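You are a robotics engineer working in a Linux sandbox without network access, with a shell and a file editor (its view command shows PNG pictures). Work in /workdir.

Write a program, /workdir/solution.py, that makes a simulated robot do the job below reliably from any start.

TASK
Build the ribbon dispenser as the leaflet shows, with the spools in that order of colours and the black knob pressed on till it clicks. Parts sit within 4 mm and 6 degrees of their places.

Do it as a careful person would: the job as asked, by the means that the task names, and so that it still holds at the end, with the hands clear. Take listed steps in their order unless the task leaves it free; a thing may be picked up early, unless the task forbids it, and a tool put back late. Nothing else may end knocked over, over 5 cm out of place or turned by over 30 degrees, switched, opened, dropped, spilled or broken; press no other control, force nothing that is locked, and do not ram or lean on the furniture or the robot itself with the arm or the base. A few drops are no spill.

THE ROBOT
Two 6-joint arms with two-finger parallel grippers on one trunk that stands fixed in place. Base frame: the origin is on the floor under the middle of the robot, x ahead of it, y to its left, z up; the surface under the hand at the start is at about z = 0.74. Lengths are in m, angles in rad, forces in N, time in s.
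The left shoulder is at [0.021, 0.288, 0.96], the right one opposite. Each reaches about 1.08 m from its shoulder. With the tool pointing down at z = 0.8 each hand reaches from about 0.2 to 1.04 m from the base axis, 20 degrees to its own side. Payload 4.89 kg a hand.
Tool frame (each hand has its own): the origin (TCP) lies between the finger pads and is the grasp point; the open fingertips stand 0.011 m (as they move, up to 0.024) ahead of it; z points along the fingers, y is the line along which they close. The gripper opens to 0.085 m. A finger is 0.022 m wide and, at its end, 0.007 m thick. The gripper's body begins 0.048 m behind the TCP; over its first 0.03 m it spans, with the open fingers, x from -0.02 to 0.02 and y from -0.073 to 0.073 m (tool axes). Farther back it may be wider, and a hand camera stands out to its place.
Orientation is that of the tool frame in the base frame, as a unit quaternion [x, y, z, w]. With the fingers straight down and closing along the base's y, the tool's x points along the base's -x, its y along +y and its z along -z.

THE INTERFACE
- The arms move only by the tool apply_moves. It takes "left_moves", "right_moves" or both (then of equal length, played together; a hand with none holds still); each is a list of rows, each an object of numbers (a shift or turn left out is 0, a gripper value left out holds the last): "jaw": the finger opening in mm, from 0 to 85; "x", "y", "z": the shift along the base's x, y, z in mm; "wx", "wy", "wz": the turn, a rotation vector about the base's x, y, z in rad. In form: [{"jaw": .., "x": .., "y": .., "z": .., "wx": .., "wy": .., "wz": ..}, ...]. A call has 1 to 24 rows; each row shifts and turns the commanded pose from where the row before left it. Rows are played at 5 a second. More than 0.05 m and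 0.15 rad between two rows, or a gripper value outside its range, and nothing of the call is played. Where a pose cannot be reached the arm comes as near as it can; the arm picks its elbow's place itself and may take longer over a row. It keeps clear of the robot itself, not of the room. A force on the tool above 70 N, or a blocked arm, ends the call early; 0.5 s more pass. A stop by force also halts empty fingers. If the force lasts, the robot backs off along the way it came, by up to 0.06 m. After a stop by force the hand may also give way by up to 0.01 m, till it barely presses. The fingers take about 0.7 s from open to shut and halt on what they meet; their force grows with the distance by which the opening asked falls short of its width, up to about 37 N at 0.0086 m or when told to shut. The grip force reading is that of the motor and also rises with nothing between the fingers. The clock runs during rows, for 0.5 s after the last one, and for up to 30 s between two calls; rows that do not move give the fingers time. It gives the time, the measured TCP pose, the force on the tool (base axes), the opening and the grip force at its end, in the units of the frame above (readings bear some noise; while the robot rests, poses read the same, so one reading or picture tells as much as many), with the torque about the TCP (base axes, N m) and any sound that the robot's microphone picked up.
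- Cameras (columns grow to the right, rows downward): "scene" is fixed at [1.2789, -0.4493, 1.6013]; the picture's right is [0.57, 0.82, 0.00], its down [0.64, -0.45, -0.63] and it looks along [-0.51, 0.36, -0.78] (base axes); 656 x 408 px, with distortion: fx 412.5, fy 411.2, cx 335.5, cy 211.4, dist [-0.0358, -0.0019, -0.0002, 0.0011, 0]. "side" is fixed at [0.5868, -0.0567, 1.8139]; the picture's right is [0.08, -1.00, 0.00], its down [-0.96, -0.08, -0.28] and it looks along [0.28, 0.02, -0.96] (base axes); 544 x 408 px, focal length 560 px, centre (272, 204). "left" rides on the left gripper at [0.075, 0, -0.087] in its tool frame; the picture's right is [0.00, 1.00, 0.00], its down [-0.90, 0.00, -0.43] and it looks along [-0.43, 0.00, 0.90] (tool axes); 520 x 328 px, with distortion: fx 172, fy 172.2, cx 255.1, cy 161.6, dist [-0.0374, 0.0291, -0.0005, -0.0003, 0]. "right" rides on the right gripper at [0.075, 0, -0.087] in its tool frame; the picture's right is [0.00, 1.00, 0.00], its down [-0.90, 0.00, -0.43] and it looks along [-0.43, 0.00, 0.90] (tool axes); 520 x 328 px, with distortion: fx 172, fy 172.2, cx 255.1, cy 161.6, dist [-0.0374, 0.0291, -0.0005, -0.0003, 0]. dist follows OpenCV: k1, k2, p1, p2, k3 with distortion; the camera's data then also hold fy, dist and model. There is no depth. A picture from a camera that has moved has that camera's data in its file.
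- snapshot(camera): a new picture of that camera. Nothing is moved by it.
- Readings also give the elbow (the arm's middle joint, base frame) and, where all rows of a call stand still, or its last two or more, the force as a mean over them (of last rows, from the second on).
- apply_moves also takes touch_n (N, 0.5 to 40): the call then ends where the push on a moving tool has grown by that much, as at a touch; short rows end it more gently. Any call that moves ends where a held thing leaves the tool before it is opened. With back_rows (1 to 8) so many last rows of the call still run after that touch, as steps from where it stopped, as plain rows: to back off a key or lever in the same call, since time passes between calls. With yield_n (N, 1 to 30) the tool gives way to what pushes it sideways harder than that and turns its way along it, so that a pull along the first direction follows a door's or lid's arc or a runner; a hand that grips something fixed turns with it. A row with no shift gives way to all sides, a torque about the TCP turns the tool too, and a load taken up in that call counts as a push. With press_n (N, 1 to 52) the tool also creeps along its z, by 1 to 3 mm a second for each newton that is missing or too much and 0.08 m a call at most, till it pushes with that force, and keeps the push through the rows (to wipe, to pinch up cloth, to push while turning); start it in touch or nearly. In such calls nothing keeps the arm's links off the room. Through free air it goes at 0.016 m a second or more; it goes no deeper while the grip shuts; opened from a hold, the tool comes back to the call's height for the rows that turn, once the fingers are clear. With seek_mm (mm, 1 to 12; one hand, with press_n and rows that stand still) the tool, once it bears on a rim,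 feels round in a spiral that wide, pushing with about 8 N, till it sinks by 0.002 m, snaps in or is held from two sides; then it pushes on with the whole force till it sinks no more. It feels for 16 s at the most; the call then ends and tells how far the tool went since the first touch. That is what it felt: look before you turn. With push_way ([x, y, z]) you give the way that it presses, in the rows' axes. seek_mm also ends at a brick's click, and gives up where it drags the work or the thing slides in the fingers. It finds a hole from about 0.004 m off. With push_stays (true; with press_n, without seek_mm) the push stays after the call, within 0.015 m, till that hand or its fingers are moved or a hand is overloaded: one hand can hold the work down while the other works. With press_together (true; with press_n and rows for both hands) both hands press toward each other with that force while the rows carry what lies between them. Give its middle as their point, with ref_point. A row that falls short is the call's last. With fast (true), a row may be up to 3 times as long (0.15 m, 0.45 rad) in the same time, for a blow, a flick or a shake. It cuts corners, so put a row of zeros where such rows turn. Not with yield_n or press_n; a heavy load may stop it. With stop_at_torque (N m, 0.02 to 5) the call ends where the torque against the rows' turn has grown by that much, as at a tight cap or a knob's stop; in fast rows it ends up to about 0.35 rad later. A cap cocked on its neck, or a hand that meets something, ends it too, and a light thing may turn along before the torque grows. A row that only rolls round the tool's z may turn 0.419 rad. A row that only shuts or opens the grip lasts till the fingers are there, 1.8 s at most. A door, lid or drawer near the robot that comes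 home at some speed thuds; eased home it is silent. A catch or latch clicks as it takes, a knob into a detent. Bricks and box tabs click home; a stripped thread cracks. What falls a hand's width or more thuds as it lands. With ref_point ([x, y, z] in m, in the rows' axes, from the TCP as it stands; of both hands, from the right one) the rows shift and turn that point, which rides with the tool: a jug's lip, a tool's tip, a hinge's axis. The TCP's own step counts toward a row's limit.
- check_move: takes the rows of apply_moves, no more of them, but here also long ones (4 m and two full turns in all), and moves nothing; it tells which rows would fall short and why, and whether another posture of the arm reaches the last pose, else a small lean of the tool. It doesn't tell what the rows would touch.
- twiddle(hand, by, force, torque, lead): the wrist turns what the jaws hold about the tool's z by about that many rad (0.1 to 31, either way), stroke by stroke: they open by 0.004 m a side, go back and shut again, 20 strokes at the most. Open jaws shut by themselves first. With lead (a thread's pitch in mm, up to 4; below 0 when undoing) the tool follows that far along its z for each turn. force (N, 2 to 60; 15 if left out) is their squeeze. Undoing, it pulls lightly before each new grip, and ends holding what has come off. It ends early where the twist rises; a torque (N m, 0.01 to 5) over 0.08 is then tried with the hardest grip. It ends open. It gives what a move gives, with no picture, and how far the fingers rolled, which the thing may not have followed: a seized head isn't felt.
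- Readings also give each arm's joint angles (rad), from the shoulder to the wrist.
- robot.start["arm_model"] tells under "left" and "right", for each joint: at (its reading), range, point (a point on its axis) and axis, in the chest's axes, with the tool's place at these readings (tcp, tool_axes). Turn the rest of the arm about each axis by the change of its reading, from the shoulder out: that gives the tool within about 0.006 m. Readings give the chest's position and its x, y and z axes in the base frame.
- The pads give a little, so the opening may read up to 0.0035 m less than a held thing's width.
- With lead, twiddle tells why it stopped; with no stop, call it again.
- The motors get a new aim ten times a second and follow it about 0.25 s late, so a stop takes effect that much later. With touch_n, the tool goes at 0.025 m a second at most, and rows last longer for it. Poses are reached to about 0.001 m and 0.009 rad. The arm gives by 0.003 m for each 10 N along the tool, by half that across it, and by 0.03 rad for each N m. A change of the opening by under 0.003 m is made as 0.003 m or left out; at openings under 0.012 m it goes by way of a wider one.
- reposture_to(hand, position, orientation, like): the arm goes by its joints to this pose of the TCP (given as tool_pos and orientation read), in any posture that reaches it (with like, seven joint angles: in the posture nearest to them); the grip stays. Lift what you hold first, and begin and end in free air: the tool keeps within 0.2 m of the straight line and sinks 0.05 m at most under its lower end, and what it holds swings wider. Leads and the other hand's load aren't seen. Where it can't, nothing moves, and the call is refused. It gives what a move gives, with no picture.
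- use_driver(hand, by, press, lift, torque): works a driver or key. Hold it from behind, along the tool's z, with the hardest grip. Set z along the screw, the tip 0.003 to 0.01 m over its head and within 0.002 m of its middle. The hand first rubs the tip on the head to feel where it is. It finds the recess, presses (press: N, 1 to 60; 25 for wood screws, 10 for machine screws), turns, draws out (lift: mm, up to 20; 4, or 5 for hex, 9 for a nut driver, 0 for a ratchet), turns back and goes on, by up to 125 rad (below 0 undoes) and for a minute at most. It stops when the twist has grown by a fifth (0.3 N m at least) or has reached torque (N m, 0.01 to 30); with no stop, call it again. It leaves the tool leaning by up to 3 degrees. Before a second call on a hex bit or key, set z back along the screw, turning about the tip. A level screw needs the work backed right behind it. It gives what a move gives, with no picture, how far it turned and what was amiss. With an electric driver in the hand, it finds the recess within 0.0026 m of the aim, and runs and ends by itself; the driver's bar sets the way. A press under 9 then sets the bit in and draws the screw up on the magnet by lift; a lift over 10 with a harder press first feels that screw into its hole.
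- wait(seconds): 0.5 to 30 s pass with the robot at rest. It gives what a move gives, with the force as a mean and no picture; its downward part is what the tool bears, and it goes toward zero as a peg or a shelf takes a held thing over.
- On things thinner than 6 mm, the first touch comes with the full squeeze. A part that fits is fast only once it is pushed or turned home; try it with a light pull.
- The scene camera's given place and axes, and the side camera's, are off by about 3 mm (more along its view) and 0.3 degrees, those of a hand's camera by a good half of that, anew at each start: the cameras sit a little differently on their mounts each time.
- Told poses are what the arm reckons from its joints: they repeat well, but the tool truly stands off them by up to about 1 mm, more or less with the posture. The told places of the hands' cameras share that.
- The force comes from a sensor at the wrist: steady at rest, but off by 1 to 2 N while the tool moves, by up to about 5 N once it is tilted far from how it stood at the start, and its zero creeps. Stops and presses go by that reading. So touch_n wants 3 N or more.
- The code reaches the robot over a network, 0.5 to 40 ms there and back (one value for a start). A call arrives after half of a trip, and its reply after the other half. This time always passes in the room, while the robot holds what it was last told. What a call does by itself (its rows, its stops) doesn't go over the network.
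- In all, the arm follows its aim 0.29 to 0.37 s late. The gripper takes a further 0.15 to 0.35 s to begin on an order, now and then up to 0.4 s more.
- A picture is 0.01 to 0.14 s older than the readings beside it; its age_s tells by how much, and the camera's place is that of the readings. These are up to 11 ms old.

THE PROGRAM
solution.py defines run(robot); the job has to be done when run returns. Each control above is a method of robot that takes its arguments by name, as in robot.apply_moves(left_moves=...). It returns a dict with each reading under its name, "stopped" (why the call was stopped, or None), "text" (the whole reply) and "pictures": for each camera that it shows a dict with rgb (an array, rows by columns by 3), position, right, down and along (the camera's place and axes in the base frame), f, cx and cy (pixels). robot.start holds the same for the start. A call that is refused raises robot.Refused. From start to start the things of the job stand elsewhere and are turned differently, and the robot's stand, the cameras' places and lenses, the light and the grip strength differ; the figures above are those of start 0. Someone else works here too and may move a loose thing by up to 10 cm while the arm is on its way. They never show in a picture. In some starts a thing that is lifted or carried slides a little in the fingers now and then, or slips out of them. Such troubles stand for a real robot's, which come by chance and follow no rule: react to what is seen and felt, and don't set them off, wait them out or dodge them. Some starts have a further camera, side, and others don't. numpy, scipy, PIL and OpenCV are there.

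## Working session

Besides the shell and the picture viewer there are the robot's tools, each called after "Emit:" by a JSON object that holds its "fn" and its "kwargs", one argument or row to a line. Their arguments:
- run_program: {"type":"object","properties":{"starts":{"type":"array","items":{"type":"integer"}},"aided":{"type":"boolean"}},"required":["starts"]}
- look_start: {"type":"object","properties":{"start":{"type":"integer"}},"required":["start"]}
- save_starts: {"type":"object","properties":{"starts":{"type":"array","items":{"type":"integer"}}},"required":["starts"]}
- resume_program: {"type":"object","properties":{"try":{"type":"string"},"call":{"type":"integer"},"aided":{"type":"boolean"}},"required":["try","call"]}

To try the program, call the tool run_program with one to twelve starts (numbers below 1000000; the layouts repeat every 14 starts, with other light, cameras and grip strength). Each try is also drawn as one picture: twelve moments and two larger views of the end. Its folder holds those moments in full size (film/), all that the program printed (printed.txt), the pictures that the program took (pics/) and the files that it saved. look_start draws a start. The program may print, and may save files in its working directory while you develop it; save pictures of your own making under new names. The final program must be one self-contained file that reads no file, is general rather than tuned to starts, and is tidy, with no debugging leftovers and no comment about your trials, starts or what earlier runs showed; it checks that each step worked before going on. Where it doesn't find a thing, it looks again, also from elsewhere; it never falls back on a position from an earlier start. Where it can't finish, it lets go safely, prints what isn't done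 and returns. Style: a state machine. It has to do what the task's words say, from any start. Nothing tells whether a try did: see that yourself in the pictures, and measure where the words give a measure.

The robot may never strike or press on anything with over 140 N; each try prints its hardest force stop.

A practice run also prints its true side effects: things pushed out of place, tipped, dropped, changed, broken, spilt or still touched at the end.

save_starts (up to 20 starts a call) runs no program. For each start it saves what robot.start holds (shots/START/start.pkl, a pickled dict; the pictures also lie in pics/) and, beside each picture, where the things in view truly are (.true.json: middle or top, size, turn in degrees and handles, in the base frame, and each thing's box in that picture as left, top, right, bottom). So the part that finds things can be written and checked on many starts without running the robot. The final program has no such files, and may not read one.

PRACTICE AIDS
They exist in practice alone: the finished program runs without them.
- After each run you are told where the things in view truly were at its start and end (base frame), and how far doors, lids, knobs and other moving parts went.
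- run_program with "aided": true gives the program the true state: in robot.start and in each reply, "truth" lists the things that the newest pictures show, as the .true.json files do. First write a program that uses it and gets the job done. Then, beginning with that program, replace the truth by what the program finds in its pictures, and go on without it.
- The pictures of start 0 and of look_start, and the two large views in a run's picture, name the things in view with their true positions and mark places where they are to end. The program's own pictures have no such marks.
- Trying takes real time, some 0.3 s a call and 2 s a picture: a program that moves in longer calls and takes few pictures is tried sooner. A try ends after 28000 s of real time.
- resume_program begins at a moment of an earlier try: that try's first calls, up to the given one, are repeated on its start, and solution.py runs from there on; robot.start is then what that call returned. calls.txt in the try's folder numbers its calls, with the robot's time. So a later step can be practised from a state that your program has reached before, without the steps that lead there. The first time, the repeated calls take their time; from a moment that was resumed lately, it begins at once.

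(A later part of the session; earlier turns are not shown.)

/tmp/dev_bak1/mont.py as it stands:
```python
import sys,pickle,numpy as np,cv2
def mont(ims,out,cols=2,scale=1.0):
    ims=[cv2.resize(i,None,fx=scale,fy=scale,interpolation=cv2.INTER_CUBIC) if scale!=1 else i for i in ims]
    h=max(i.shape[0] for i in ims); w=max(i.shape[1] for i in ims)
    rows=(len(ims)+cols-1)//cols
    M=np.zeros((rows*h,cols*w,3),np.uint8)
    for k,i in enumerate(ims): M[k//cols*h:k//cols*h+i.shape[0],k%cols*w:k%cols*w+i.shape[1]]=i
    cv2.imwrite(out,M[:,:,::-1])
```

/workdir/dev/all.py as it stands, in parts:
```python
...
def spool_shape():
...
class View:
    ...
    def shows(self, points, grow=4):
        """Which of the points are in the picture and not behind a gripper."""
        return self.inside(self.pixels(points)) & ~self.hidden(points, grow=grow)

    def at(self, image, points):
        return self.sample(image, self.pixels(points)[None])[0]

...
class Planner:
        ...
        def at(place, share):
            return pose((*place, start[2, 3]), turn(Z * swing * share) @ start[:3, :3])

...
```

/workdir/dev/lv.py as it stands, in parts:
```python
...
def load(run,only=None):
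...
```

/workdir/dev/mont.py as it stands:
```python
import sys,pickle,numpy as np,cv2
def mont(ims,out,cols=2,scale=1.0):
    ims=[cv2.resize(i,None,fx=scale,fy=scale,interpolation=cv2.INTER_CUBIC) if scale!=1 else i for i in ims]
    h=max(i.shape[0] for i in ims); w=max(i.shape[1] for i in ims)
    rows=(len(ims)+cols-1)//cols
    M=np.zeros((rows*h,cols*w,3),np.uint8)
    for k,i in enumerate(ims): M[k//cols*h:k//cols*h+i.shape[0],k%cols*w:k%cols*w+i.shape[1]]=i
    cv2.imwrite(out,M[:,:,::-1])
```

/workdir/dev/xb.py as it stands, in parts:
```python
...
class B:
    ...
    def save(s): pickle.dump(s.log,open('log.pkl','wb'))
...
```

Emit:
{"fn": "run_program", "kwargs": {
  "starts": [70,71,72,73,74,75,76,77,78,79,80,81],
  "aided": true
}}

```text
start 70: the program ran to its end; ended at 845 s after 572 calls; force stops 0; side effects: none; picture: runs/021_start70/film.png
truly, at the start (base frame, m): dispenser base middle [0.86, -0.036, 0.755], turned -37.0 degrees; purple satin spool middle [0.796, 0.323, 0.757], turned -57.0 degrees; teal satin spool middle [0.852, 0.141, 0.757], turned -79.0 degrees; yellow satin spool middle [0.888, 0.361, 0.757], turned 167.0 degrees; pink satin spool middle [0.76, 0.208, 0.755], turned 63.0 degrees; red satin spool middle [0.909, 0.23, 0.757], turned -5.0 degrees; beech cheek middle [0.915, -0.232, 0.777], turned -90.0 degrees; beech cheek middle [0.915, -0.292, 0.777], turned -90.0 degrees; spindle middle [0.834, -0.312, 0.76], turned 0.0 degrees; brass guide bar middle [0.78, -0.312, 0.76], turned 180.0 degrees; end knob middle [0.965, -0.426, 0.756], turned 131.0 degrees; frame board middle [0.865, -0.317, 0.749], turned -90.0 degrees
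truly, at the end (base frame, m): dispenser base middle [0.763, -0.014, 0.755], turned -88.0 degrees; purple satin spool middle [0.779, 0.038, 0.786], turned 2.0 degrees; teal satin spool middle [0.78, 0.012, 0.786], turned 2.0 degrees; yellow satin spool middle [0.781, -0.013, 0.785], turned 1.0 degrees; pink satin spool middle [0.78, -0.039, 0.785], turned -178.0 degrees; red satin spool middle [0.782, -0.065, 0.785], turned -178.0 degrees; beech cheek middle [0.762, 0.056, 0.777], turned -88.0 degrees; beech cheek middle [0.766, -0.083, 0.777], turned -89.0 degrees; spindle middle [0.78, -0.014, 0.785], turned 1.0 degrees; brass guide bar middle [0.734, -0.014, 0.778], turned 1.0 degrees; end knob middle [0.778, 0.074, 0.785], turned -179.0 degrees
The ribbon dispenser is built.

start 71: the program ran to its end; ended at 1094 s after 752 calls; force stops 0; side effects: none; picture: runs/021_start71/film.png
truly, at the start (base frame, m): dispenser base middle [0.85, -0.004, 0.755], turned -123.0 degrees; purple satin spool middle [0.759, 0.358, 0.757], turned -90.0 degrees; teal satin spool middle [0.788, 0.177, 0.755], turned -164.0 degrees; yellow satin spool middle [0.88, 0.397, 0.757], turned -86.0 degrees; pink satin spool middle [0.758, 0.274, 0.757], turned -90.0 degrees; red satin spool middle [0.889, 0.254, 0.756], turned 125.0 degrees; beech cheek middle [0.849, -0.172, 0.777], turned -88.0 degrees; beech cheek middle [0.85, -0.232, 0.777], turned -88.0 degrees; spindle middle [0.77, -0.255, 0.76], turned 2.0 degrees; brass guide bar middle [0.716, -0.256, 0.76], turned -178.0 degrees; end knob middle [0.981, -0.303, 0.75], turned -173.0 degrees; frame board middle [0.801, -0.259, 0.749], turned -88.0 degrees
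truly, at the end (base frame, m): dispenser base middle [0.764, 0.01, 0.755], turned -91.0 degrees; purple satin spool middle [0.781, 0.062, 0.786], turned -1.0 degrees; teal satin spool middle [0.781, 0.036, 0.786], turned -1.0 degrees; yellow satin spool middle [0.782, 0.01, 0.786], turned 179.0 degrees; pink satin spool middle [0.78, -0.016, 0.786], turned 0.0 degrees; red satin spool middle [0.78, -0.042, 0.786], turned -1.0 degrees; beech cheek middle [0.764, -0.06, 0.777], turned -91.0 degrees; beech cheek middle [0.767, 0.08, 0.777], turned -91.0 degrees; spindle middle [0.781, 0.009, 0.785], turned 179.0 degrees; brass guide bar middle [0.735, 0.01, 0.778], turned -1.0 degrees; end knob middle [0.782, 0.097, 0.785], turned -1.0 degrees
196/46 TROUBLE right hand: the right cheek has slipped out
258/59 TROUBLE right hand: the right cheek has slipped out
375/77 TROUBLE the spool 1 is not where it was
760/105 TROUBLE right hand: the spindle has slipped out
1010/133 TROUBLE right hand: the guide bar has slipped out
The ribbon dispenser is built.

start 72: the program ran to its end; ended at 895 s after 615 calls; force stops 0; side effects: none; picture: runs/021_start72/film.png
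truly, at the start (base frame, m): dispenser base middle [0.803, -0.048, 0.755], turned -87.0 degrees; purple satin spool middle [0.775, 0.291, 0.757], turned -80.0 degrees; teal satin spool middle [0.787, 0.099, 0.754], turned -75.0 degrees; yellow satin spool middle [0.788, 0.364, 0.757], turned 16.0 degrees; pink satin spool middle [0.87, 0.104, 0.751], turned 121.0 degrees; red satin spool middle [0.918, 0.257, 0.755], turned 153.0 degrees; beech cheek middle [0.857, -0.232, 0.777], turned -90.0 degrees; beech cheek middle [0.857, -0.292, 0.777], turned -90.0 degrees; spindle middle [0.776, -0.312, 0.76], turned 0.0 degrees; brass guide bar middle [0.722, -0.312, 0.76], turned -180.0 degrees; end knob middle [0.661, -0.294, 0.75], turned 62.0 degrees; spool board middle [0.824, 0.257, 0.743], turned -80.0 degrees; frame board middle [0.807, -0.317, 0.749], turned -90.0 degrees
truly, at the end (base frame, m): dispenser base middle [0.803, -0.05, 0.755], turned -87.0 degrees; purple satin spool middle [0.818, 0.002, 0.786], turned 3.0 degrees; teal satin spool middle [0.819, -0.023, 0.785], turned 3.0 degrees; yellow satin spool middle [0.82, -0.049, 0.785], turned -178.0 degrees; pink satin spool middle [0.822, -0.075, 0.786], turned -177.0 degrees; red satin spool middle [0.822, -0.101, 0.785], turned 3.0 degrees; beech cheek middle [0.801, 0.02, 0.777], turned -88.0 degrees; beech cheek middle [0.807, -0.12, 0.777], turned -87.0 degrees; spindle middle [0.82, -0.05, 0.785], turned 2.0 degrees; brass guide bar middle [0.774, -0.052, 0.778], turned 2.0 degrees; end knob middle [0.817, 0.038, 0.785], turned -178.0 degrees
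289/62 TROUBLE left hand: the spool 2 has slipped out
571/94 TROUBLE the spool 5 sits badly in the hand
The ribbon dispenser is built.

start 73: the program ran to its end; ended at 1048 s after 634 calls; force stops 0; side effects: none; picture: runs/021_start73/film.png
truly, at the start (base frame, m): dispenser base middle [0.837, -0.081, 0.755], turned 156.0 degrees; purple satin spool middle [0.76, 0.245, 0.757], turned -90.0 degrees; teal satin spool middle [0.822, 0.061, 0.755], turned 13.0 degrees; yellow satin spool middle [0.844, 0.287, 0.757], turned -90.0 degrees; pink satin spool middle [0.711, 0.101, 0.756], turned 125.0 degrees; red satin spool middle [0.844, 0.203, 0.757], turned -90.0 degrees; beech cheek middle [0.823, -0.288, 0.777], turned -80.0 degrees; beech cheek middle [0.834, -0.347, 0.777], turned -80.0 degrees; spindle middle [0.757, -0.381, 0.76], turned 10.0 degrees; brass guide bar middle [0.704, -0.39, 0.76], turned -170.0 degrees; end knob middle [0.984, -0.451, 0.75], turned -69.0 degrees; spool board middle [0.802, 0.203, 0.743], turned -90.0 degrees; frame board middle [0.789, -0.38, 0.749], turned -80.0 degrees
truly, at the end (base frame, m): dispenser base middle [0.766, -0.099, 0.755], turned -90.0 degrees; purple satin spool middle [0.783, -0.047, 0.786], turned 0.0 degrees; teal satin spool middle [0.782, -0.073, 0.785], turned 180.0 degrees; yellow satin spool middle [0.784, -0.099, 0.785], turned 0.0 degrees; pink satin spool middle [0.782, -0.125, 0.785], turned 0.0 degrees; red satin spool middle [0.784, -0.151, 0.785], turned 180.0 degrees; beech cheek middle [0.767, -0.029, 0.777], turned -90.0 degrees; beech cheek middle [0.767, -0.169, 0.777], turned -90.0 degrees; spindle middle [0.783, -0.1, 0.785], turned 0.0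 degrees; brass guide bar middle [0.737, -0.099, 0.778], turned 0.0 degrees; end knob middle [0.783, -0.012, 0.785], turned 0.0 degrees
203/44 TROUBLE right hand: the right cheek has slipped out
300/158 TROUBLE the right cheek is not where it was
The ribbon dispenser is built.

start 74: the program ran to its end; ended at 827 s after 547 calls; force stops 0; side effects: none; picture: runs/021_start74/film.png
truly, at the start (base frame, m): dispenser base middle [0.824, -0.044, 0.755], turned 18.0 degrees; purple satin spool middle [0.773, 0.291, 0.757], turned -93.0 degrees; teal satin spool middle [0.845, 0.148, 0.757], turned 97.0 degrees; yellow satin spool middle [0.828, 0.36, 0.757], turned 15.0 degrees; pink satin spool middle [0.723, 0.177, 0.757], turned -179.0 degrees; red satin spool middle [0.919, 0.265, 0.754], turned -60.0 degrees; beech cheek middle [0.844, -0.237, 0.777], turned -100.0 degrees; beech cheek middle [0.834, -0.296, 0.777], turned -100.0 degrees; spindle middle [0.751, -0.302, 0.76], turned -10.0 degrees; brass guide bar middle [0.697, -0.292, 0.76], turned 170.0 degrees; end knob middle [0.866, -0.352, 0.756], turned -134.0 degrees; spool board middle [0.812, 0.247, 0.743], turned -93.0 degrees; frame board middle [0.78, -0.312, 0.749], turned -100.0 degrees
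truly, at the end (base frame, m): dispenser base middle [0.766, -0.03, 0.755], turned -89.0 degrees; purple satin spool middle [0.782, 0.023, 0.786], turned 1.0 degrees; teal satin spool middle [0.783, -0.004, 0.786], turned -179.0 degrees; yellow satin spool middle [0.782, -0.029, 0.785], turned -179.0 degrees; pink satin spool middle [0.783, -0.055, 0.785], turned 1.0 degrees; red satin spool middle [0.782, -0.082, 0.785], turned -179.0 degrees; beech cheek middle [0.765, 0.04, 0.777], turned -89.0 degrees; beech cheek middle [0.768, -0.1, 0.777], turned -89.0 degrees; spindle middle [0.782, -0.03, 0.785], turned 1.0 degrees; brass guide bar middle [0.736, -0.031, 0.778], turned 1.0 degrees; end knob middle [0.781, 0.058, 0.785], turned 1.0 degrees
The ribbon dispenser is built.

start 75: the program ran to its end; ended at 762 s after 505 calls; force stops 0; side effects: none; picture: runs/021_start75/film.png
truly, at the start (base frame, m): dispenser base middle [0.838, 0.03, 0.755], turned -107.0 degrees; purple satin spool middle [0.804, 0.399, 0.757], turned -67.0 degrees; teal satin spool middle [0.894, 0.219, 0.757], turned -90.0 degrees; yellow satin spool middle [0.901, 0.379, 0.757], turned 8.0 degrees; pink satin spool middle [0.777, 0.187, 0.757], turned 3.0 degrees; red satin spool middle [0.983, 0.296, 0.751], turned -11.0 degrees; beech cheek middle [0.884, -0.177, 0.777], turned -91.0 degrees; beech cheek middle [0.883, -0.237, 0.777], turned -91.0 degrees; spindle middle [0.802, -0.255, 0.76], turned -1.0 degrees; brass guide bar middle [0.748, -0.254, 0.76], turned 179.0 degrees; end knob middle [1.025, -0.294, 0.75], turned -156.0 degrees; frame board middle [0.833, -0.261, 0.749], turned -91.0 degrees
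truly, at the end (base frame, m): dispenser base middle [0.766, 0.009, 0.755], turned -90.0 degrees; purple satin spool middle [0.782, 0.062, 0.786], turned -180.0 degrees; teal satin spool middle [0.782, 0.035, 0.785], turned 0.0 degrees; yellow satin spool middle [0.782, 0.01, 0.786], turned 0.0 degrees; pink satin spool middle [0.777, 0.187, 0.757], turned 3.0 degrees; red satin spool middle [0.983, 0.296, 0.751], turned -11.0 degrees; beech cheek middle [0.768, 0.079, 0.777], turned -90.0 degrees; beech cheek middle [0.767, -0.061, 0.777], turned -90.0 degrees; spindle middle [0.802, -0.256, 0.76], turned -1.0 degrees; brass guide bar middle [0.748, -0.254, 0.76], turned 179.0 degrees; end knob middle [1.025, -0.294, 0.75], turned -156.0 degrees
90/13 TROUBLE the leaflet's colours cannot be told apart
425/61 TROUBLE the spool 3 is not in the hand as it was taken
Not fitted: spool 4, spool 5, spindle, knob, guide bar (the spool 3 is not in the hand as it was taken).

start 76: the program ran to its end; ended at 768 s after 535 calls; force stops 0; side effects: none; picture: runs/021_start76/film.png
truly, at the start (base frame, m): dispenser base middle [0.887, -0.028, 0.755], turned -30.0 degrees; purple satin spool middle [0.815, 0.358, 0.757], turned -118.0 degrees; teal satin spool middle [0.896, 0.151, 0.754], turned -92.0 degrees; yellow satin spool middle [0.899, 0.379, 0.757], turned -87.0 degrees; pink satin spool middle [0.8, 0.145, 0.754], turned 27.0 degrees; red satin spool middle [0.952, 0.299, 0.755], turned 167.0 degrees; beech cheek middle [0.913, -0.189, 0.777], turned -87.0 degrees; beech cheek middle [0.916, -0.249, 0.777], turned -87.0 degrees; spindle middle [0.836, -0.273, 0.76], turned 3.0 degrees; brass guide bar middle [0.782, -0.275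, 0.76], turned -177.0 degrees; end knob middle [0.72, -0.26, 0.75], turned 65.0 degrees; frame board middle [0.867, -0.276, 0.749], turned -87.0 degrees
truly, at the end (base frame, m): dispenser base middle [0.767, -0.021, 0.755], turned -89.0 degrees; purple satin spool middle [0.782, 0.032, 0.786], turned 1.0 degrees; teal satin spool middle [0.784, 0.006, 0.785], turned 1.0 degrees; yellow satin spool middle [0.784, -0.02, 0.785], turned -179.0 degrees; pink satin spool middle [0.783, -0.046, 0.785], turned -179.0 degrees; red satin spool middle [0.783, -0.073, 0.785], turned 1.0 degrees; beech cheek middle [0.767, 0.049, 0.777], turned -89.0 degrees; beech cheek middle [0.769, -0.09, 0.777], turned -89.0 degrees; spindle middle [0.783, -0.021, 0.785], turned 1.0 degrees; brass guide bar middle [0.737, -0.021, 0.778], turned 1.0 degrees; end knob middle [0.782, 0.067, 0.785], turned -179.0 degrees
The ribbon dispenser is built.

start 77: the program ran to its end; ended at 845 s after 551 calls; force stops 0; side effects: none; picture: runs/021_start77/film.png
truly, at the start (base frame, m): dispenser base middle [0.86, -0.017, 0.755], turned -180.0 degrees; purple satin spool middle [0.798, 0.339, 0.757], turned -127.0 degrees; teal satin spool middle [0.911, 0.21, 0.757], turned 75.0 degrees; yellow satin spool middle [0.877, 0.367, 0.757], turned -102.0 degrees; pink satin spool middle [0.78, 0.225, 0.757], turned -163.0 degrees; red satin spool middle [0.985, 0.272, 0.751], turned 178.0 degrees; beech cheek middle [0.907, -0.182, 0.777], turned -90.0 degrees; beech cheek middle [0.907, -0.242, 0.777], turned -90.0 degrees; spindle middle [0.826, -0.262, 0.76], turned 0.0 degrees; brass guide bar middle [0.772, -0.262, 0.76], turned -180.0 degrees; end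 knob middle [0.977, -0.322, 0.753], turned -160.0 degrees; spool board middle [0.852, 0.303, 0.743], turned -90.0 degrees; frame board middle [0.857, -0.267, 0.749], turned -90.0 degrees
truly, at the end (base frame, m): dispenser base middle [0.766, 0.001, 0.755], turned -89.0 degrees; purple satin spool middle [0.782, 0.053, 0.786], turned 1.0 degrees; teal satin spool middle [0.781, 0.027, 0.786], turned 0.0 degrees; yellow satin spool middle [0.784, 0.001, 0.785], turned 0.0 degrees; pink satin spool middle [0.784, -0.025, 0.785], turned -179.0 degrees; red satin spool middle [0.782, -0.051, 0.785], turned -179.0 degrees; beech cheek middle [0.766, 0.071, 0.777], turned -90.0 degrees; beech cheek middle [0.767, -0.069, 0.777], turned -89.0 degrees; spindle middle [0.783, 0.001, 0.785], turned 1.0 degrees; brass guide bar middle [0.737, 0.001, 0.778], turned 1.0 degrees; end knob middle [0.782, 0.088, 0.785], turned 1.0 degrees
The ribbon dispenser is built.

start 78: the program ran to its end; ended at 860 s after 583 calls; force stops 0; side effects: none; picture: runs/021_start78/film.png
truly, at the start (base frame, m): dispenser base middle [0.79, 0.012, 0.755], turned -41.0 degrees; purple satin spool middle [0.76, 0.345, 0.757], turned -90.0 degrees; teal satin spool middle [0.85, 0.168, 0.755], turned -139.0 degrees; yellow satin spool middle [0.775, 0.417, 0.757], turned 10.0 degrees; pink satin spool middle [0.759, 0.237, 0.757], turned -157.0 degrees; red satin spool middle [0.873, 0.282, 0.757], turned -86.0 degrees; beech cheek middle [0.85, -0.178, 0.777], turned -91.0 degrees; beech cheek middle [0.849, -0.238, 0.777], turned -91.0 degrees; spindle middle [0.768, -0.257, 0.76], turned -1.0 degrees; brass guide bar middle [0.714, -0.256, 0.76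], turned 179.0 degrees; end knob middle [0.893, -0.358, 0.756], turned 138.0 degrees; frame board middle [0.799, -0.262, 0.749], turned -91.0 degrees; spool board middle [0.802, 0.303, 0.743], turned -90.0 degrees
truly, at the end (base frame, m): dispenser base middle [0.765, 0.003, 0.755], turned -90.0 degrees; purple satin spool middle [0.781, 0.055, 0.785], turned 0.0 degrees; teal satin spool middle [0.781, 0.029, 0.786], turned 0.0 degrees; yellow satin spool middle [0.782, 0.003, 0.785], turned 0.0 degrees; pink satin spool middle [0.782, -0.023, 0.785], turned -180.0 degrees; red satin spool middle [0.783, -0.049, 0.786], turned -180.0 degrees; beech cheek middle [0.766, -0.067, 0.777], turned -90.0 degrees; beech cheek middle [0.766, 0.073, 0.777], turned -90.0 degrees; spindle middle [0.782, 0.002, 0.785], turned 0.0 degrees; brass guide bar middle [0.736, 0.002, 0.778], turned 0.0 degrees; end knob middle [0.782, 0.09, 0.785], turned 0.0 degrees
648/116 TROUBLE the knob is not where it was
The ribbon dispenser is built.

start 79: the program ran to its end; ended at 910 s after 605 calls; force stops 0; side effects: none; picture: runs/021_start79/film.png
truly, at the start (base frame, m): dispenser base middle [0.905, -0.067, 0.755], turned -25.0 degrees; purple satin spool middle [0.825, 0.303, 0.757], turned 30.0 degrees; teal satin spool middle [0.818, 0.207, 0.757], turned 45.0 degrees; yellow satin spool middle [0.93, 0.368, 0.757], turned 149.0 degrees; pink satin spool middle [0.768, 0.08, 0.751], turned -169.0 degrees; red satin spool middle [0.954, 0.267, 0.754], turned -176.0 degrees; beech cheek middle [0.904, -0.234, 0.777], turned -94.0 degrees; beech cheek middle [0.899, -0.294, 0.777], turned -94.0 degrees; spindle middle [0.817, -0.308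, 0.76], turned -4.0 degrees; brass guide bar middle [0.763, -0.304, 0.76], turned 176.0 degrees; end knob middle [1.042, -0.305, 0.75], turned -82.0 degrees; frame board middle [0.848, -0.315, 0.749], turned -94.0 degrees; spool board middle [0.852, 0.253, 0.743], turned -90.0 degrees
truly, at the end (base frame, m): dispenser base middle [0.766, -0.056, 0.755], turned -89.0 degrees; purple satin spool middle [0.783, -0.003, 0.785], turned 1.0 degrees; teal satin spool middle [0.781, -0.029, 0.785], turned 1.0 degrees; yellow satin spool middle [0.783, -0.056, 0.785], turned -179.0 degrees; pink satin spool middle [0.782, -0.081, 0.786], turned -179.0 degrees; red satin spool middle [0.783, -0.107, 0.786], turned 1.0 degrees; beech cheek middle [0.766, 0.014, 0.777], turned -89.0 degrees; beech cheek middle [0.768, -0.125, 0.777], turned -89.0 degrees; spindle middle [0.783, -0.056, 0.785], turned 1.0 degrees; brass guide bar middle [0.737, -0.056, 0.778], turned 1.0 degrees; end knob middle [0.782, 0.032, 0.785], turned 1.0 degrees
208/49 TROUBLE right hand: the right cheek has slipped out
The ribbon dispenser is built.

start 80: the program ran to its end; ended at 848 s after 577 calls; force stops 0; side effects: none; picture: runs/021_start80/film.png
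truly, at the start (base frame, m): dispenser base middle [0.861, -0.093, 0.755], turned -124.0 degrees; purple satin spool middle [0.82, 0.303, 0.757], turned 175.0 degrees; teal satin spool middle [0.895, 0.066, 0.756], turned 8.0 degrees; yellow satin spool middle [0.898, 0.279, 0.757], turned -90.0 degrees; pink satin spool middle [0.766, 0.086, 0.756], turned -81.0 degrees; red satin spool middle [0.903, 0.179, 0.757], turned 24.0 degrees; beech cheek middle [0.907, -0.282, 0.777], turned -90.0 degrees; beech cheek middle [0.907, -0.342, 0.777], turned -90.0 degrees; spindle middle [0.826, -0.362, 0.76], turned 0.0 degrees; brass guide bar middle [0.772, -0.362, 0.76], turned -180.0 degrees; end knob middle [0.933, -0.411, 0.756], turned -51.0 degrees; frame board middle [0.857, -0.367, 0.749], turned -90.0 degrees; spool board middle [0.856, 0.195, 0.743], turned -90.0 degrees
truly, at the end (base frame, m): dispenser base middle [0.765, -0.087, 0.755], turned -91.0 degrees; purple satin spool middle [0.782, -0.036, 0.786], turned 179.0 degrees; teal satin spool middle [0.782, -0.061, 0.786], turned -1.0 degrees; yellow satin spool middle [0.782, -0.087, 0.785], turned -1.0 degrees; pink satin spool middle [0.782, -0.113, 0.785], turned 179.0 degrees; red satin spool middle [0.782, -0.14, 0.785], turned 179.0 degrees; beech cheek middle [0.768, -0.017, 0.777], turned -91.0 degrees; beech cheek middle [0.765, -0.157, 0.777], turned -91.0 degrees; spindle middle [0.782, -0.088, 0.785], turned -1.0 degrees; brass guide bar middle [0.736, -0.087, 0.778], turned -1.0 degrees; end knob middle [0.784, 0.0, 0.785], turned -1.0 degrees
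32/11 TROUBLE the base is not where it was
The ribbon dispenser is built.

start 81: the program ran to its end; ended at 782 s after 543 calls; force stops 0; side effects: none; picture: runs/021_start81/film.png
truly, at the start (base frame, m): dispenser base middle [0.859, -0.024, 0.755], turned 40.0 degrees; purple satin spool middle [0.831, 0.299, 0.757], turned -92.0 degrees; teal satin spool middle [0.911, 0.171, 0.757], turned -92.0 degrees; yellow satin spool middle [0.917, 0.338, 0.757], turned -92.0 degrees; pink satin spool middle [0.829, 0.215, 0.757], turned -92.0 degrees; red satin spool middle [0.945, 0.258, 0.757], turned 37.0 degrees; beech cheek middle [0.907, -0.232, 0.777], turned -90.0 degrees; beech cheek middle [0.907, -0.292, 0.777], turned -90.0 degrees; spindle middle [0.826, -0.312, 0.76], turned 0.0 degrees; brass guide bar middle [0.772, -0.312, 0.76], turned -180.0 degrees; end knob middle [0.709, -0.275, 0.75], turned -95.0 degrees; spool board middle [0.872, 0.256, 0.743], turned -92.0 degrees; frame board middle [0.857, -0.317, 0.749], turned -90.0 degrees
truly, at the end (base frame, m): dispenser base middle [0.766, -0.029, 0.755], turned -90.0 degrees; purple satin spool middle [0.782, 0.023, 0.786], turned 0.0 degrees; teal satin spool middle [0.782, -0.003, 0.786], turned 0.0 degrees; yellow satin spool middle [0.782, -0.029, 0.786], turned 0.0 degrees; pink satin spool middle [0.782, -0.055, 0.785], turned 0.0 degrees; red satin spool middle [0.782, -0.081, 0.785], turned -180.0 degrees; beech cheek middle [0.766, 0.04, 0.777], turned -90.0 degrees; beech cheek middle [0.767, -0.099, 0.777], turned -90.0 degrees; spindle middle [0.783, -0.03, 0.785], turned 0.0 degrees; brass guide bar middle [0.737, -0.029, 0.778], turned 0.0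 degrees; end knob middle [0.782, 0.058, 0.785], turned 0.0 degrees
The ribbon dispenser is built.
```

```bash
cd /workdir; cut -c1-220 runs/021_start75/notes.txt | awk 'NR<=40 || /TROUBLE|SURVEY|sight|found|search/' | head -120; cat dev/lv.py; cat dev/dev_hooks.py
```

```text
0/1 == START base #0
0/1 wall -578.0
0/1 == SURVEY base #1
21/7   found base s0.70 w0.57 t1.0 n1902 at [836.6  31.3 764.9] v7
21/9   found leaflet s0.54 w0.23 t0.9 n543 at [1027.7    0.7  741.8] v7
21/10 == NEXT base #17
21/10 == SET_BASE base #17
21/10 base path (765, 10) (765, 10) 15 16 0
21/10 choose 10 left
37/10 base s0.90 w0.82 n901 at [837.4  30.3 758. ] v8 d [ 0.8 -1.1 -6.9] [ 0.2 -0.2 -0.3]
37/11 choose 10 left
38/11 base s0.91 w0.83 n908 at [837.4  30.6 758. ] v9 d [-0.1  0.3  0.1] [ 0.1 -0.1  0. ]
40/11 base s0.92 w0.88 n1732 at [837.5  30.4 758.5] v10 d [ 0.1 -0.2  0.5] [-0.1 -0.3 -0. ]
41/11    settle [-1.4  0.4  0.1]
42/11    settle [ 0.1 -0.   0.6]
46/11 closed base 48.0 [-1.2  0.7  0. ] [-0.1  0.2 -0.1] lean 0
52/11 == NEXT base #31
52/11 == CALIBRATE base #31
66/12 calibrate s0.86 w0.82 n4486 at [766.4   9.7 757.2] v11 d [ 0.6 -0.  -1.5] [ 0.2  0.  -0.1] [ 0.5 -1.4  0.8] [-3.9  0.6 -1.5]
82/12 calibrate s0.89 w0.84 n4563 at [766.    9.5 759.7] v16 d [-0.4 -0.3  2.5] [ 0.1 -0.1 -0.4] [-1.6 -2.4  3.3] [-0.4 -1.1  5.5]
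82/12 == NEXT base #52
82/12 == READ_LEAFLET base #52
90/13 confirm leaflet s0.47 w0.29 t0.9 n437 at [1027.7   -0.6  739.6] v22 d [ 0.1 -1.3 -2.3] [0.1 0.2 0.6]
90/13 bands [28.  20.2] [-13.5   1.8] [ 13.7 -39. ] [ 25.3 -30.8] [46.  1.]
90/13 TROUBLE the leaflet's colours cannot be told apart
90/13 == RECOVER base #56
94/13 == SURVEY base #57
110/13 confirm base s0.76 w0.49 t1.0 n1796 at [766.1  10.4 759.5] v29 d [ 0.1  1.  -0.2] [-0.3  0.1  0. ]
110/14 == NEXT base #72
110/14 == READ_LEAFLET base #72
116/14 confirm leaflet s0.52 w0.46 t0.9 n482 at [1025.2   -0.2  738.9] v31 d [-2.5  0.3 -0.7] [ 0.3 -0.2 -0.7]
116/14 bands [26.2 22.1] [-20.8   1.5] [ 14.1 -46.5] [ 25.2 -24.5] [40.3 -3.7]
116/14 == NEXT base #76
116/14 == SURVEY left cheek #76
136/14 confirm base s0.78 w0.70 t1.0 n2068 at [766.1  10.6 759.1] v38 d [ 0.   0.2 -0.4] [0.5 0.  0.1]
136/18 colours [1 4 0 3 2] [34.6 62.3 51.1 63.9 22.6]
136/18   found spool 1 s0.80 w0.74 t0.9 n885 at [802.8 398.4 756. ] v34
136/18   found spool 2 s0.60 w0.58 t1.0 n606 at [893.8 219.6 757.8] v37
136/18   found spool 3 s0.83 w0.82 t0.9 n931 at [899.1 379.2 756.1] v34
136/18   found spool 5 s0.67 w0.58 t1.0 n502 at [985.8 297.2 748.2] v34
136/30   found left cheek s0.64 w0.52 t1.0 n584 at [ 884.5 -176.   759.7] v38
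136/30   found right cheek s0.64 w0.53 t1.0 n536 at [ 882.8 -236.   759.6] v38
136/34   found spindle s0.66 w0.51 t1.0 n745 at [ 801.8 -254.6  759.5] v38
136/39   found guide bar s0.55 w0.43 t1.0 n361 at [ 747.3 -253.7  760.4] v38
136/42   found knob s0.61 w0.46 t1.0 n385 at [1023.7 -294.5  750.7] v38
425/61 TROUBLE the spool 3 is not in the hand as it was taken
448/62 == SURVEY spool 3 #292
544/75 == SURVEY spool 4 #360
565/78 == SURVEY spool 4 #376
587/89 == SURVEY spool 4 #392
617/94 == SURVEY spool 4 #408
639/98 == SURVEY spool 4 #424
663/102 == SURVEY spool 4 #440
685/107 == SURVEY spool 4 #456
708/111 == SURVEY spool 4 #472
732/116 == SURVEY spool 4 #488
"""load a run's log as views of the current code"""
import pickle,sys
sys.path.insert(0,"/workdir/dev")
exec(open('/workdir/dev/all.py').read())
from mont import mont
np.set_printoptions(precision=1,suppress=True,linewidth=200)
def load(run,only=None):
    L=pickle.load(open('/workdir/runs/%s/log.pkl'%run,'rb')); V=[]
    for k,l in enumerate(L):
        if only is not None and k not in only: V.append(None); continue
        if 'rgb' not in l['pic']: l['pic']['rgb']=np.memmap('/workdir/runs/%s/rgb.bin'%run,np.uint8,'r').reshape(-1,328,520,3)[k]
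        r=l['read']; bl=[]
        for h in('left','right'):
            T=pose(np.array(r[h+'_tool_pos'])*1e3,Rotation.from_quat(r[h+'_orientation']).as_matrix())
            bl.append((gripper_shape(round(r[h+'_grip_width']*1e3),h!=l['cam']),T))
            if h==l['cam']: tool=T
        v=View(l['pic'],l.get('mount'),bl); v.tool=tool; v.log=l; V.append(v)
    return V
def draw(v,items,size=(420,320),pad=14,gain=1.5,dots=True):
    pts=[v.pixels(carry(T,v.visible_edges(s,T)[0])) for s,T in items]; a=np.vstack(pts)
    if not len(a): return cv2.resize(v.rgb,size)
    x0,y0=np.maximum(a.min(0)-pad,0).astype(int); x1,y1=(a.max(0)+pad).astype(int)
    im=(255*np.clip(v.rgb[y0:y1,x0:x1]/255.,0,1)**(1/gain)).astype(np.uint8)
    zoom=min(size[0]/im.shape[1],size[1]/im.shape[0])
    im=cv2.resize(im,None,fx=zoom,fy=zoom,interpolation=cv2.INTER_CUBIC)
    if dots:
      for p in a: cv2.circle(im,tuple(np.round(((p-[x0,y0]+.5)*zoom-.5)*16).astype(int)),12,(0,255,255),-1,cv2.LINE_AA,4)
    return im
SH=dict(knob=knob_shape(),bar=bar_shape(),spindle=spindle_shape(),cheek=cheek_shape(),spool=spool_shape(),base=base_shape())
def fits(v):
    return [(s,T) for n,T,cam in v.log.get('fits',[]) for k,s in SH.items() if k in n]
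def truth_of(V):
    tr={}
    for v in filter(None,V):
        for t in v.log.get('truth') or []: tr.setdefault(t['name']+(str(round(t['centre'][1]*50)) if 'cheek' in t['name'] else ''),t)
    return tr
def true_pose(t):
    c=np.array(t['centre'])*1e3; n=t['name']; R=turn(Z*rad(t.get('yaw',0)))
    if n=='dispenser base': return 'base',pose((c[0],c[1],760),R)
    if 'satin' in n: return 'spool',pose(c)
    if 'cheek' in n: return 'cheek',pose(c-17*Z,R)
    if n=='spindle': return 'spindle',pose(c,frame_zy(-R[:,1],Z))
    if 'guide' in n: return 'bar',pose(c,frame_zy(R[:,1],Z))
    if 'knob' in n: return 'knob',pose(c)
    return n,pose(c,R)
VERBOSE=[0]
def note(*a):
    if VERBOSE[0]: print(*[('s%.2f w%.2f t%.1f n%d %s'%(x.share,x.weakest,getattr(x,'tint',-1),x.count,x.pose[:3,3]) if isinstance(x,Fit) else '' if isinstance(x,(View,np.ndarray)) else x) for x in a])
class Fake:
    class Refused(Exception): pass
def job_at(run,state=None,part=None,nth=0,call=None):
    """a job with the state of a checkpoint (kinematics of start 0's pickle)"""
    import glob
    n=int(run.split('start')[1])%14; r=Fake(); r.start=pickle.load(open('/workdir/shots/%d/start.pkl'%n,'rb')); job=Job(r); s=job.scene
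    c=[c for c in pickle.load(open('/workdir/runs/%s/ckpt.pkl'%run,'rb')) if state in(None,c['state']) and part in(None,c['part']) and call in(None,c['call'])][nth]
    s.free=None if c['free'] is None else c['free'].astype(np.float32); s.clicked=c['clicked']; job.part=s.things[c['part']]
    for t,d in zip(s.things,c['things']): t.__dict__.update(d)
    for h,d in zip(job.hands,c['hands']): h.__dict__.update(d); h.held=None if d['held'] is None else s.things[d['held']]
    return job

# ---- development hooks
import pickle,time,traceback
np.set_printoptions(precision=1,suppress=True,linewidth=200)
LOG=[]; NOTES=[]; RIG=[]
def extra(reading): return [l for l in reading['text'].split('\n') if not l.startswith(('t:','stops so far','left_','right_','chest','left joints','right joints'))]
def note(*a):
    out=['%.0f/%.0f'%(RIG[0].reading['t'],time.process_time())] if RIG else []
    fit=None
    for x in a:
        if isinstance(x,Fit): fit=x; out.append('s%.2f w%.2f%s n%d at %s'%(x.share,x.weakest,' t%.1f'%x.tint if hasattr(x,'tint') else '',x.count,x.pose[:3,3]))
        elif isinstance(x,View):
            out.append('v%d'%getattr(x,'index',-1))
            if fit is not None and hasattr(x,'index'): LOG[x.index].setdefault('fits',[]).append((a[0],fit.pose,x.camera))
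        elif isinstance(x,np.ndarray) and x.shape==(4,4) and fit is not None: out.append('d %s %s'%(fit.pose[:3,3]-x[:3,3],np.degrees(turn_of(fit.pose@inv(x)))))
        else: out.append(str(x))
    if a[0]=='==': checkpoint(JOB[0],a[1]); out.append('#%d'%CALLS[0])
    NOTES.append(' '.join(out))
    if a[0]=='TROUBLE': print(NOTES[-1][:110])
_view=Rig.view; _init=Rig.__init__
class Tap:
    def __init__(s,robot): s.r=robot; s.start=robot.start; s.Refused=robot.Refused; s.last=None
    def __getattr__(s,k):
        f=getattr(s.r,k)
        def g(**a):
            CALLS[0]+=1; s.last=f(**a)
            if k!='snapshot':
                e=extra(s.last)
                if e and not all('as much as was asked' in l for l in e): note('   !',[l[:200] for l in e])
            return s.last
        return g
def view_(s,hand):
    v=_view(s,hand); v.index=len(LOG); o=s.robot.last
    LOG.append(dict(tag='',cam=hand.name,pic={k:x for k,x in o['pictures'][hand.name].items() if k!='rgb'},read={k:x for k,x in s.reading.items() if k not in('pictures','truth','arm_model')},truth=o.get('truth'),mount=v.mount.copy()))
    with open('rgb.bin','ab') as f: f.write(v.rgb.tobytes())
    return v
def init_(s,robot): _init(s,Tap(robot)); RIG[:]=[s]
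Rig.view=view_; Rig.__init__=init_
def dump():
    pickle.dump(LOG,open('log.pkl','wb')); pickle.dump(CK,open('ckpt.pkl','wb')); open('notes.txt','w').write('\n'.join(NOTES)+'\n')
def from_truth(job,truth):
    ch=[]
    for t in truth:
        c=np.array(t['centre'])*1e3; n=t['name']; R=turn(Z*rad(t.get('yaw',0)))
        if n=='dispenser base': job.base.pose=pose((c[0],c[1],760),R)
        if 'spool' in n and 'board' not in n: [p for p in job.spools if p.name.split()[0]==n.split()[0]][0].pose=pose(c)
        if 'cheek' in n: ch.append(pose(c-19*Z,R))
        if n=='spindle': job.spindle.pose=pose(c,frame_zy(-R[:,1],Z))
        if 'guide' in n: job.bar.pose=pose(c,frame_zy(R[:,1],Z))
        if 'knob' in n: job.knob.pose=pose(c)
    for p,T in zip(job.cheeks,ch): p.pose=T
CK=[]; CALLS=[0]
def checkpoint(job,state):
    s=job.scene; ix=lambda p: None if p is None else s.things.index(p)
    CK.append(pickle.loads(pickle.dumps(dict(call=CALLS[0],state=state,part=ix(job.part),hand=job.hand and job.hand.name,calibrated=job.calibrated,clicked=s.clicked,free=None if s.free is None else s.free.astype(np.float16),
        things=[{k:getattr(t,k) for k in('pose','last_pose','colour','fitted','misses','times_laid')} for t in s.things],
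        hands=[dict(mount=h.mount,aim=h.aim,grip=h.grip,wall=h.wall,held=ix(h.held)) for h in job.hands]))))
def restore(job,c):
    s=job.scene
    job.part=s.things[c['part']]; job.calibrated=c['calibrated']; s.clicked=c['clicked']; s.free=None if c['free'] is None else c['free'].astype(np.float32)
    job.hand={'left':job.left,'right':job.right}.get(c['hand'])
    for t,d in zip(s.things,c['things']): t.__dict__.update(d)
    for h,d in zip(job.hands,c['hands']):
        h.__dict__.update(d); h.held=None if d['held'] is None else s.things[d['held']]
    CALLS[0]=c['call']
    job.start=lambda: State[c['state']]
def resume(job,run,call):
    restore(job,[c for c in pickle.load(open('/workdir/runs/%s/ckpt.pkl'%run,'rb')) if c['call']==call][-1])
_jinit=Job.__init__; JOB=[]
def jinit(s,robot): _jinit(s,robot); JOB[:]=[s]
Job.__init__=jinit
```

```bash
cd /workdir/dev; cat > /tmp/a1.py <<'E'
from lv import *
V=load('021_start75',only=[22,23,31,32,33,34,35,36])
ims=[V[k].rgb for k in (22,31,33,34,35,36)]
import PIL.Image as I
im=np.vstack([np.hstack(ims[i:i+2]) for i in (0,2,4)])
I.fromarray(im).resize((1560,1476)).save('/tmp/a1.png')
for k in (33,34,35):
    v=V[k]
    for n,p in (('purple',(804,399,768)),('teal',(894,219,768)),('yellow',(901,379,768)),('pink',(777,187,768)),('red',(983,296,762))):
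        pts=np.array(p)+spool_shape().marks
        if v.shows(pts).sum()>3:
            pts=pts[v.shows(pts)]
            print(k,n,np.median(v.at(v.tone,pts),0),np.median(v.at(v.colour,pts),0)*100)
    g=np.array([(700,0,740.),(700,300,740)]); print(v.at(v.tone,g))
E
PYTHONPATH=. ./py /tmp/a1.py; grep -n "note('colours\|note(.colours\|note(.bands" p*.py
```

```text
p6_scene.py:167:            note("colours", order, unlike[range(5), order] * 100)
p6_scene.py:182:        note("bands", *[c * 100 for c in colours])Traceback (most recent call last):
  File "/tmp/a1.py", line 1, in <module>
    from lv import *
  File "/workdir/dev/lv.py", line 4, in <module>
    exec(open('/workdir/dev/all.py').read())
    ~~~~^^^^^^^^^^^^^^^^^^^^^^^^^^^^^^^^^^^^
  File "<string>", line 13, in <module>
ModuleNotFoundError: No module named 'cv2'
```

View /tmp/a1.png

```text
The path /tmp/a1.png does not exist. Please provide a valid path.
```

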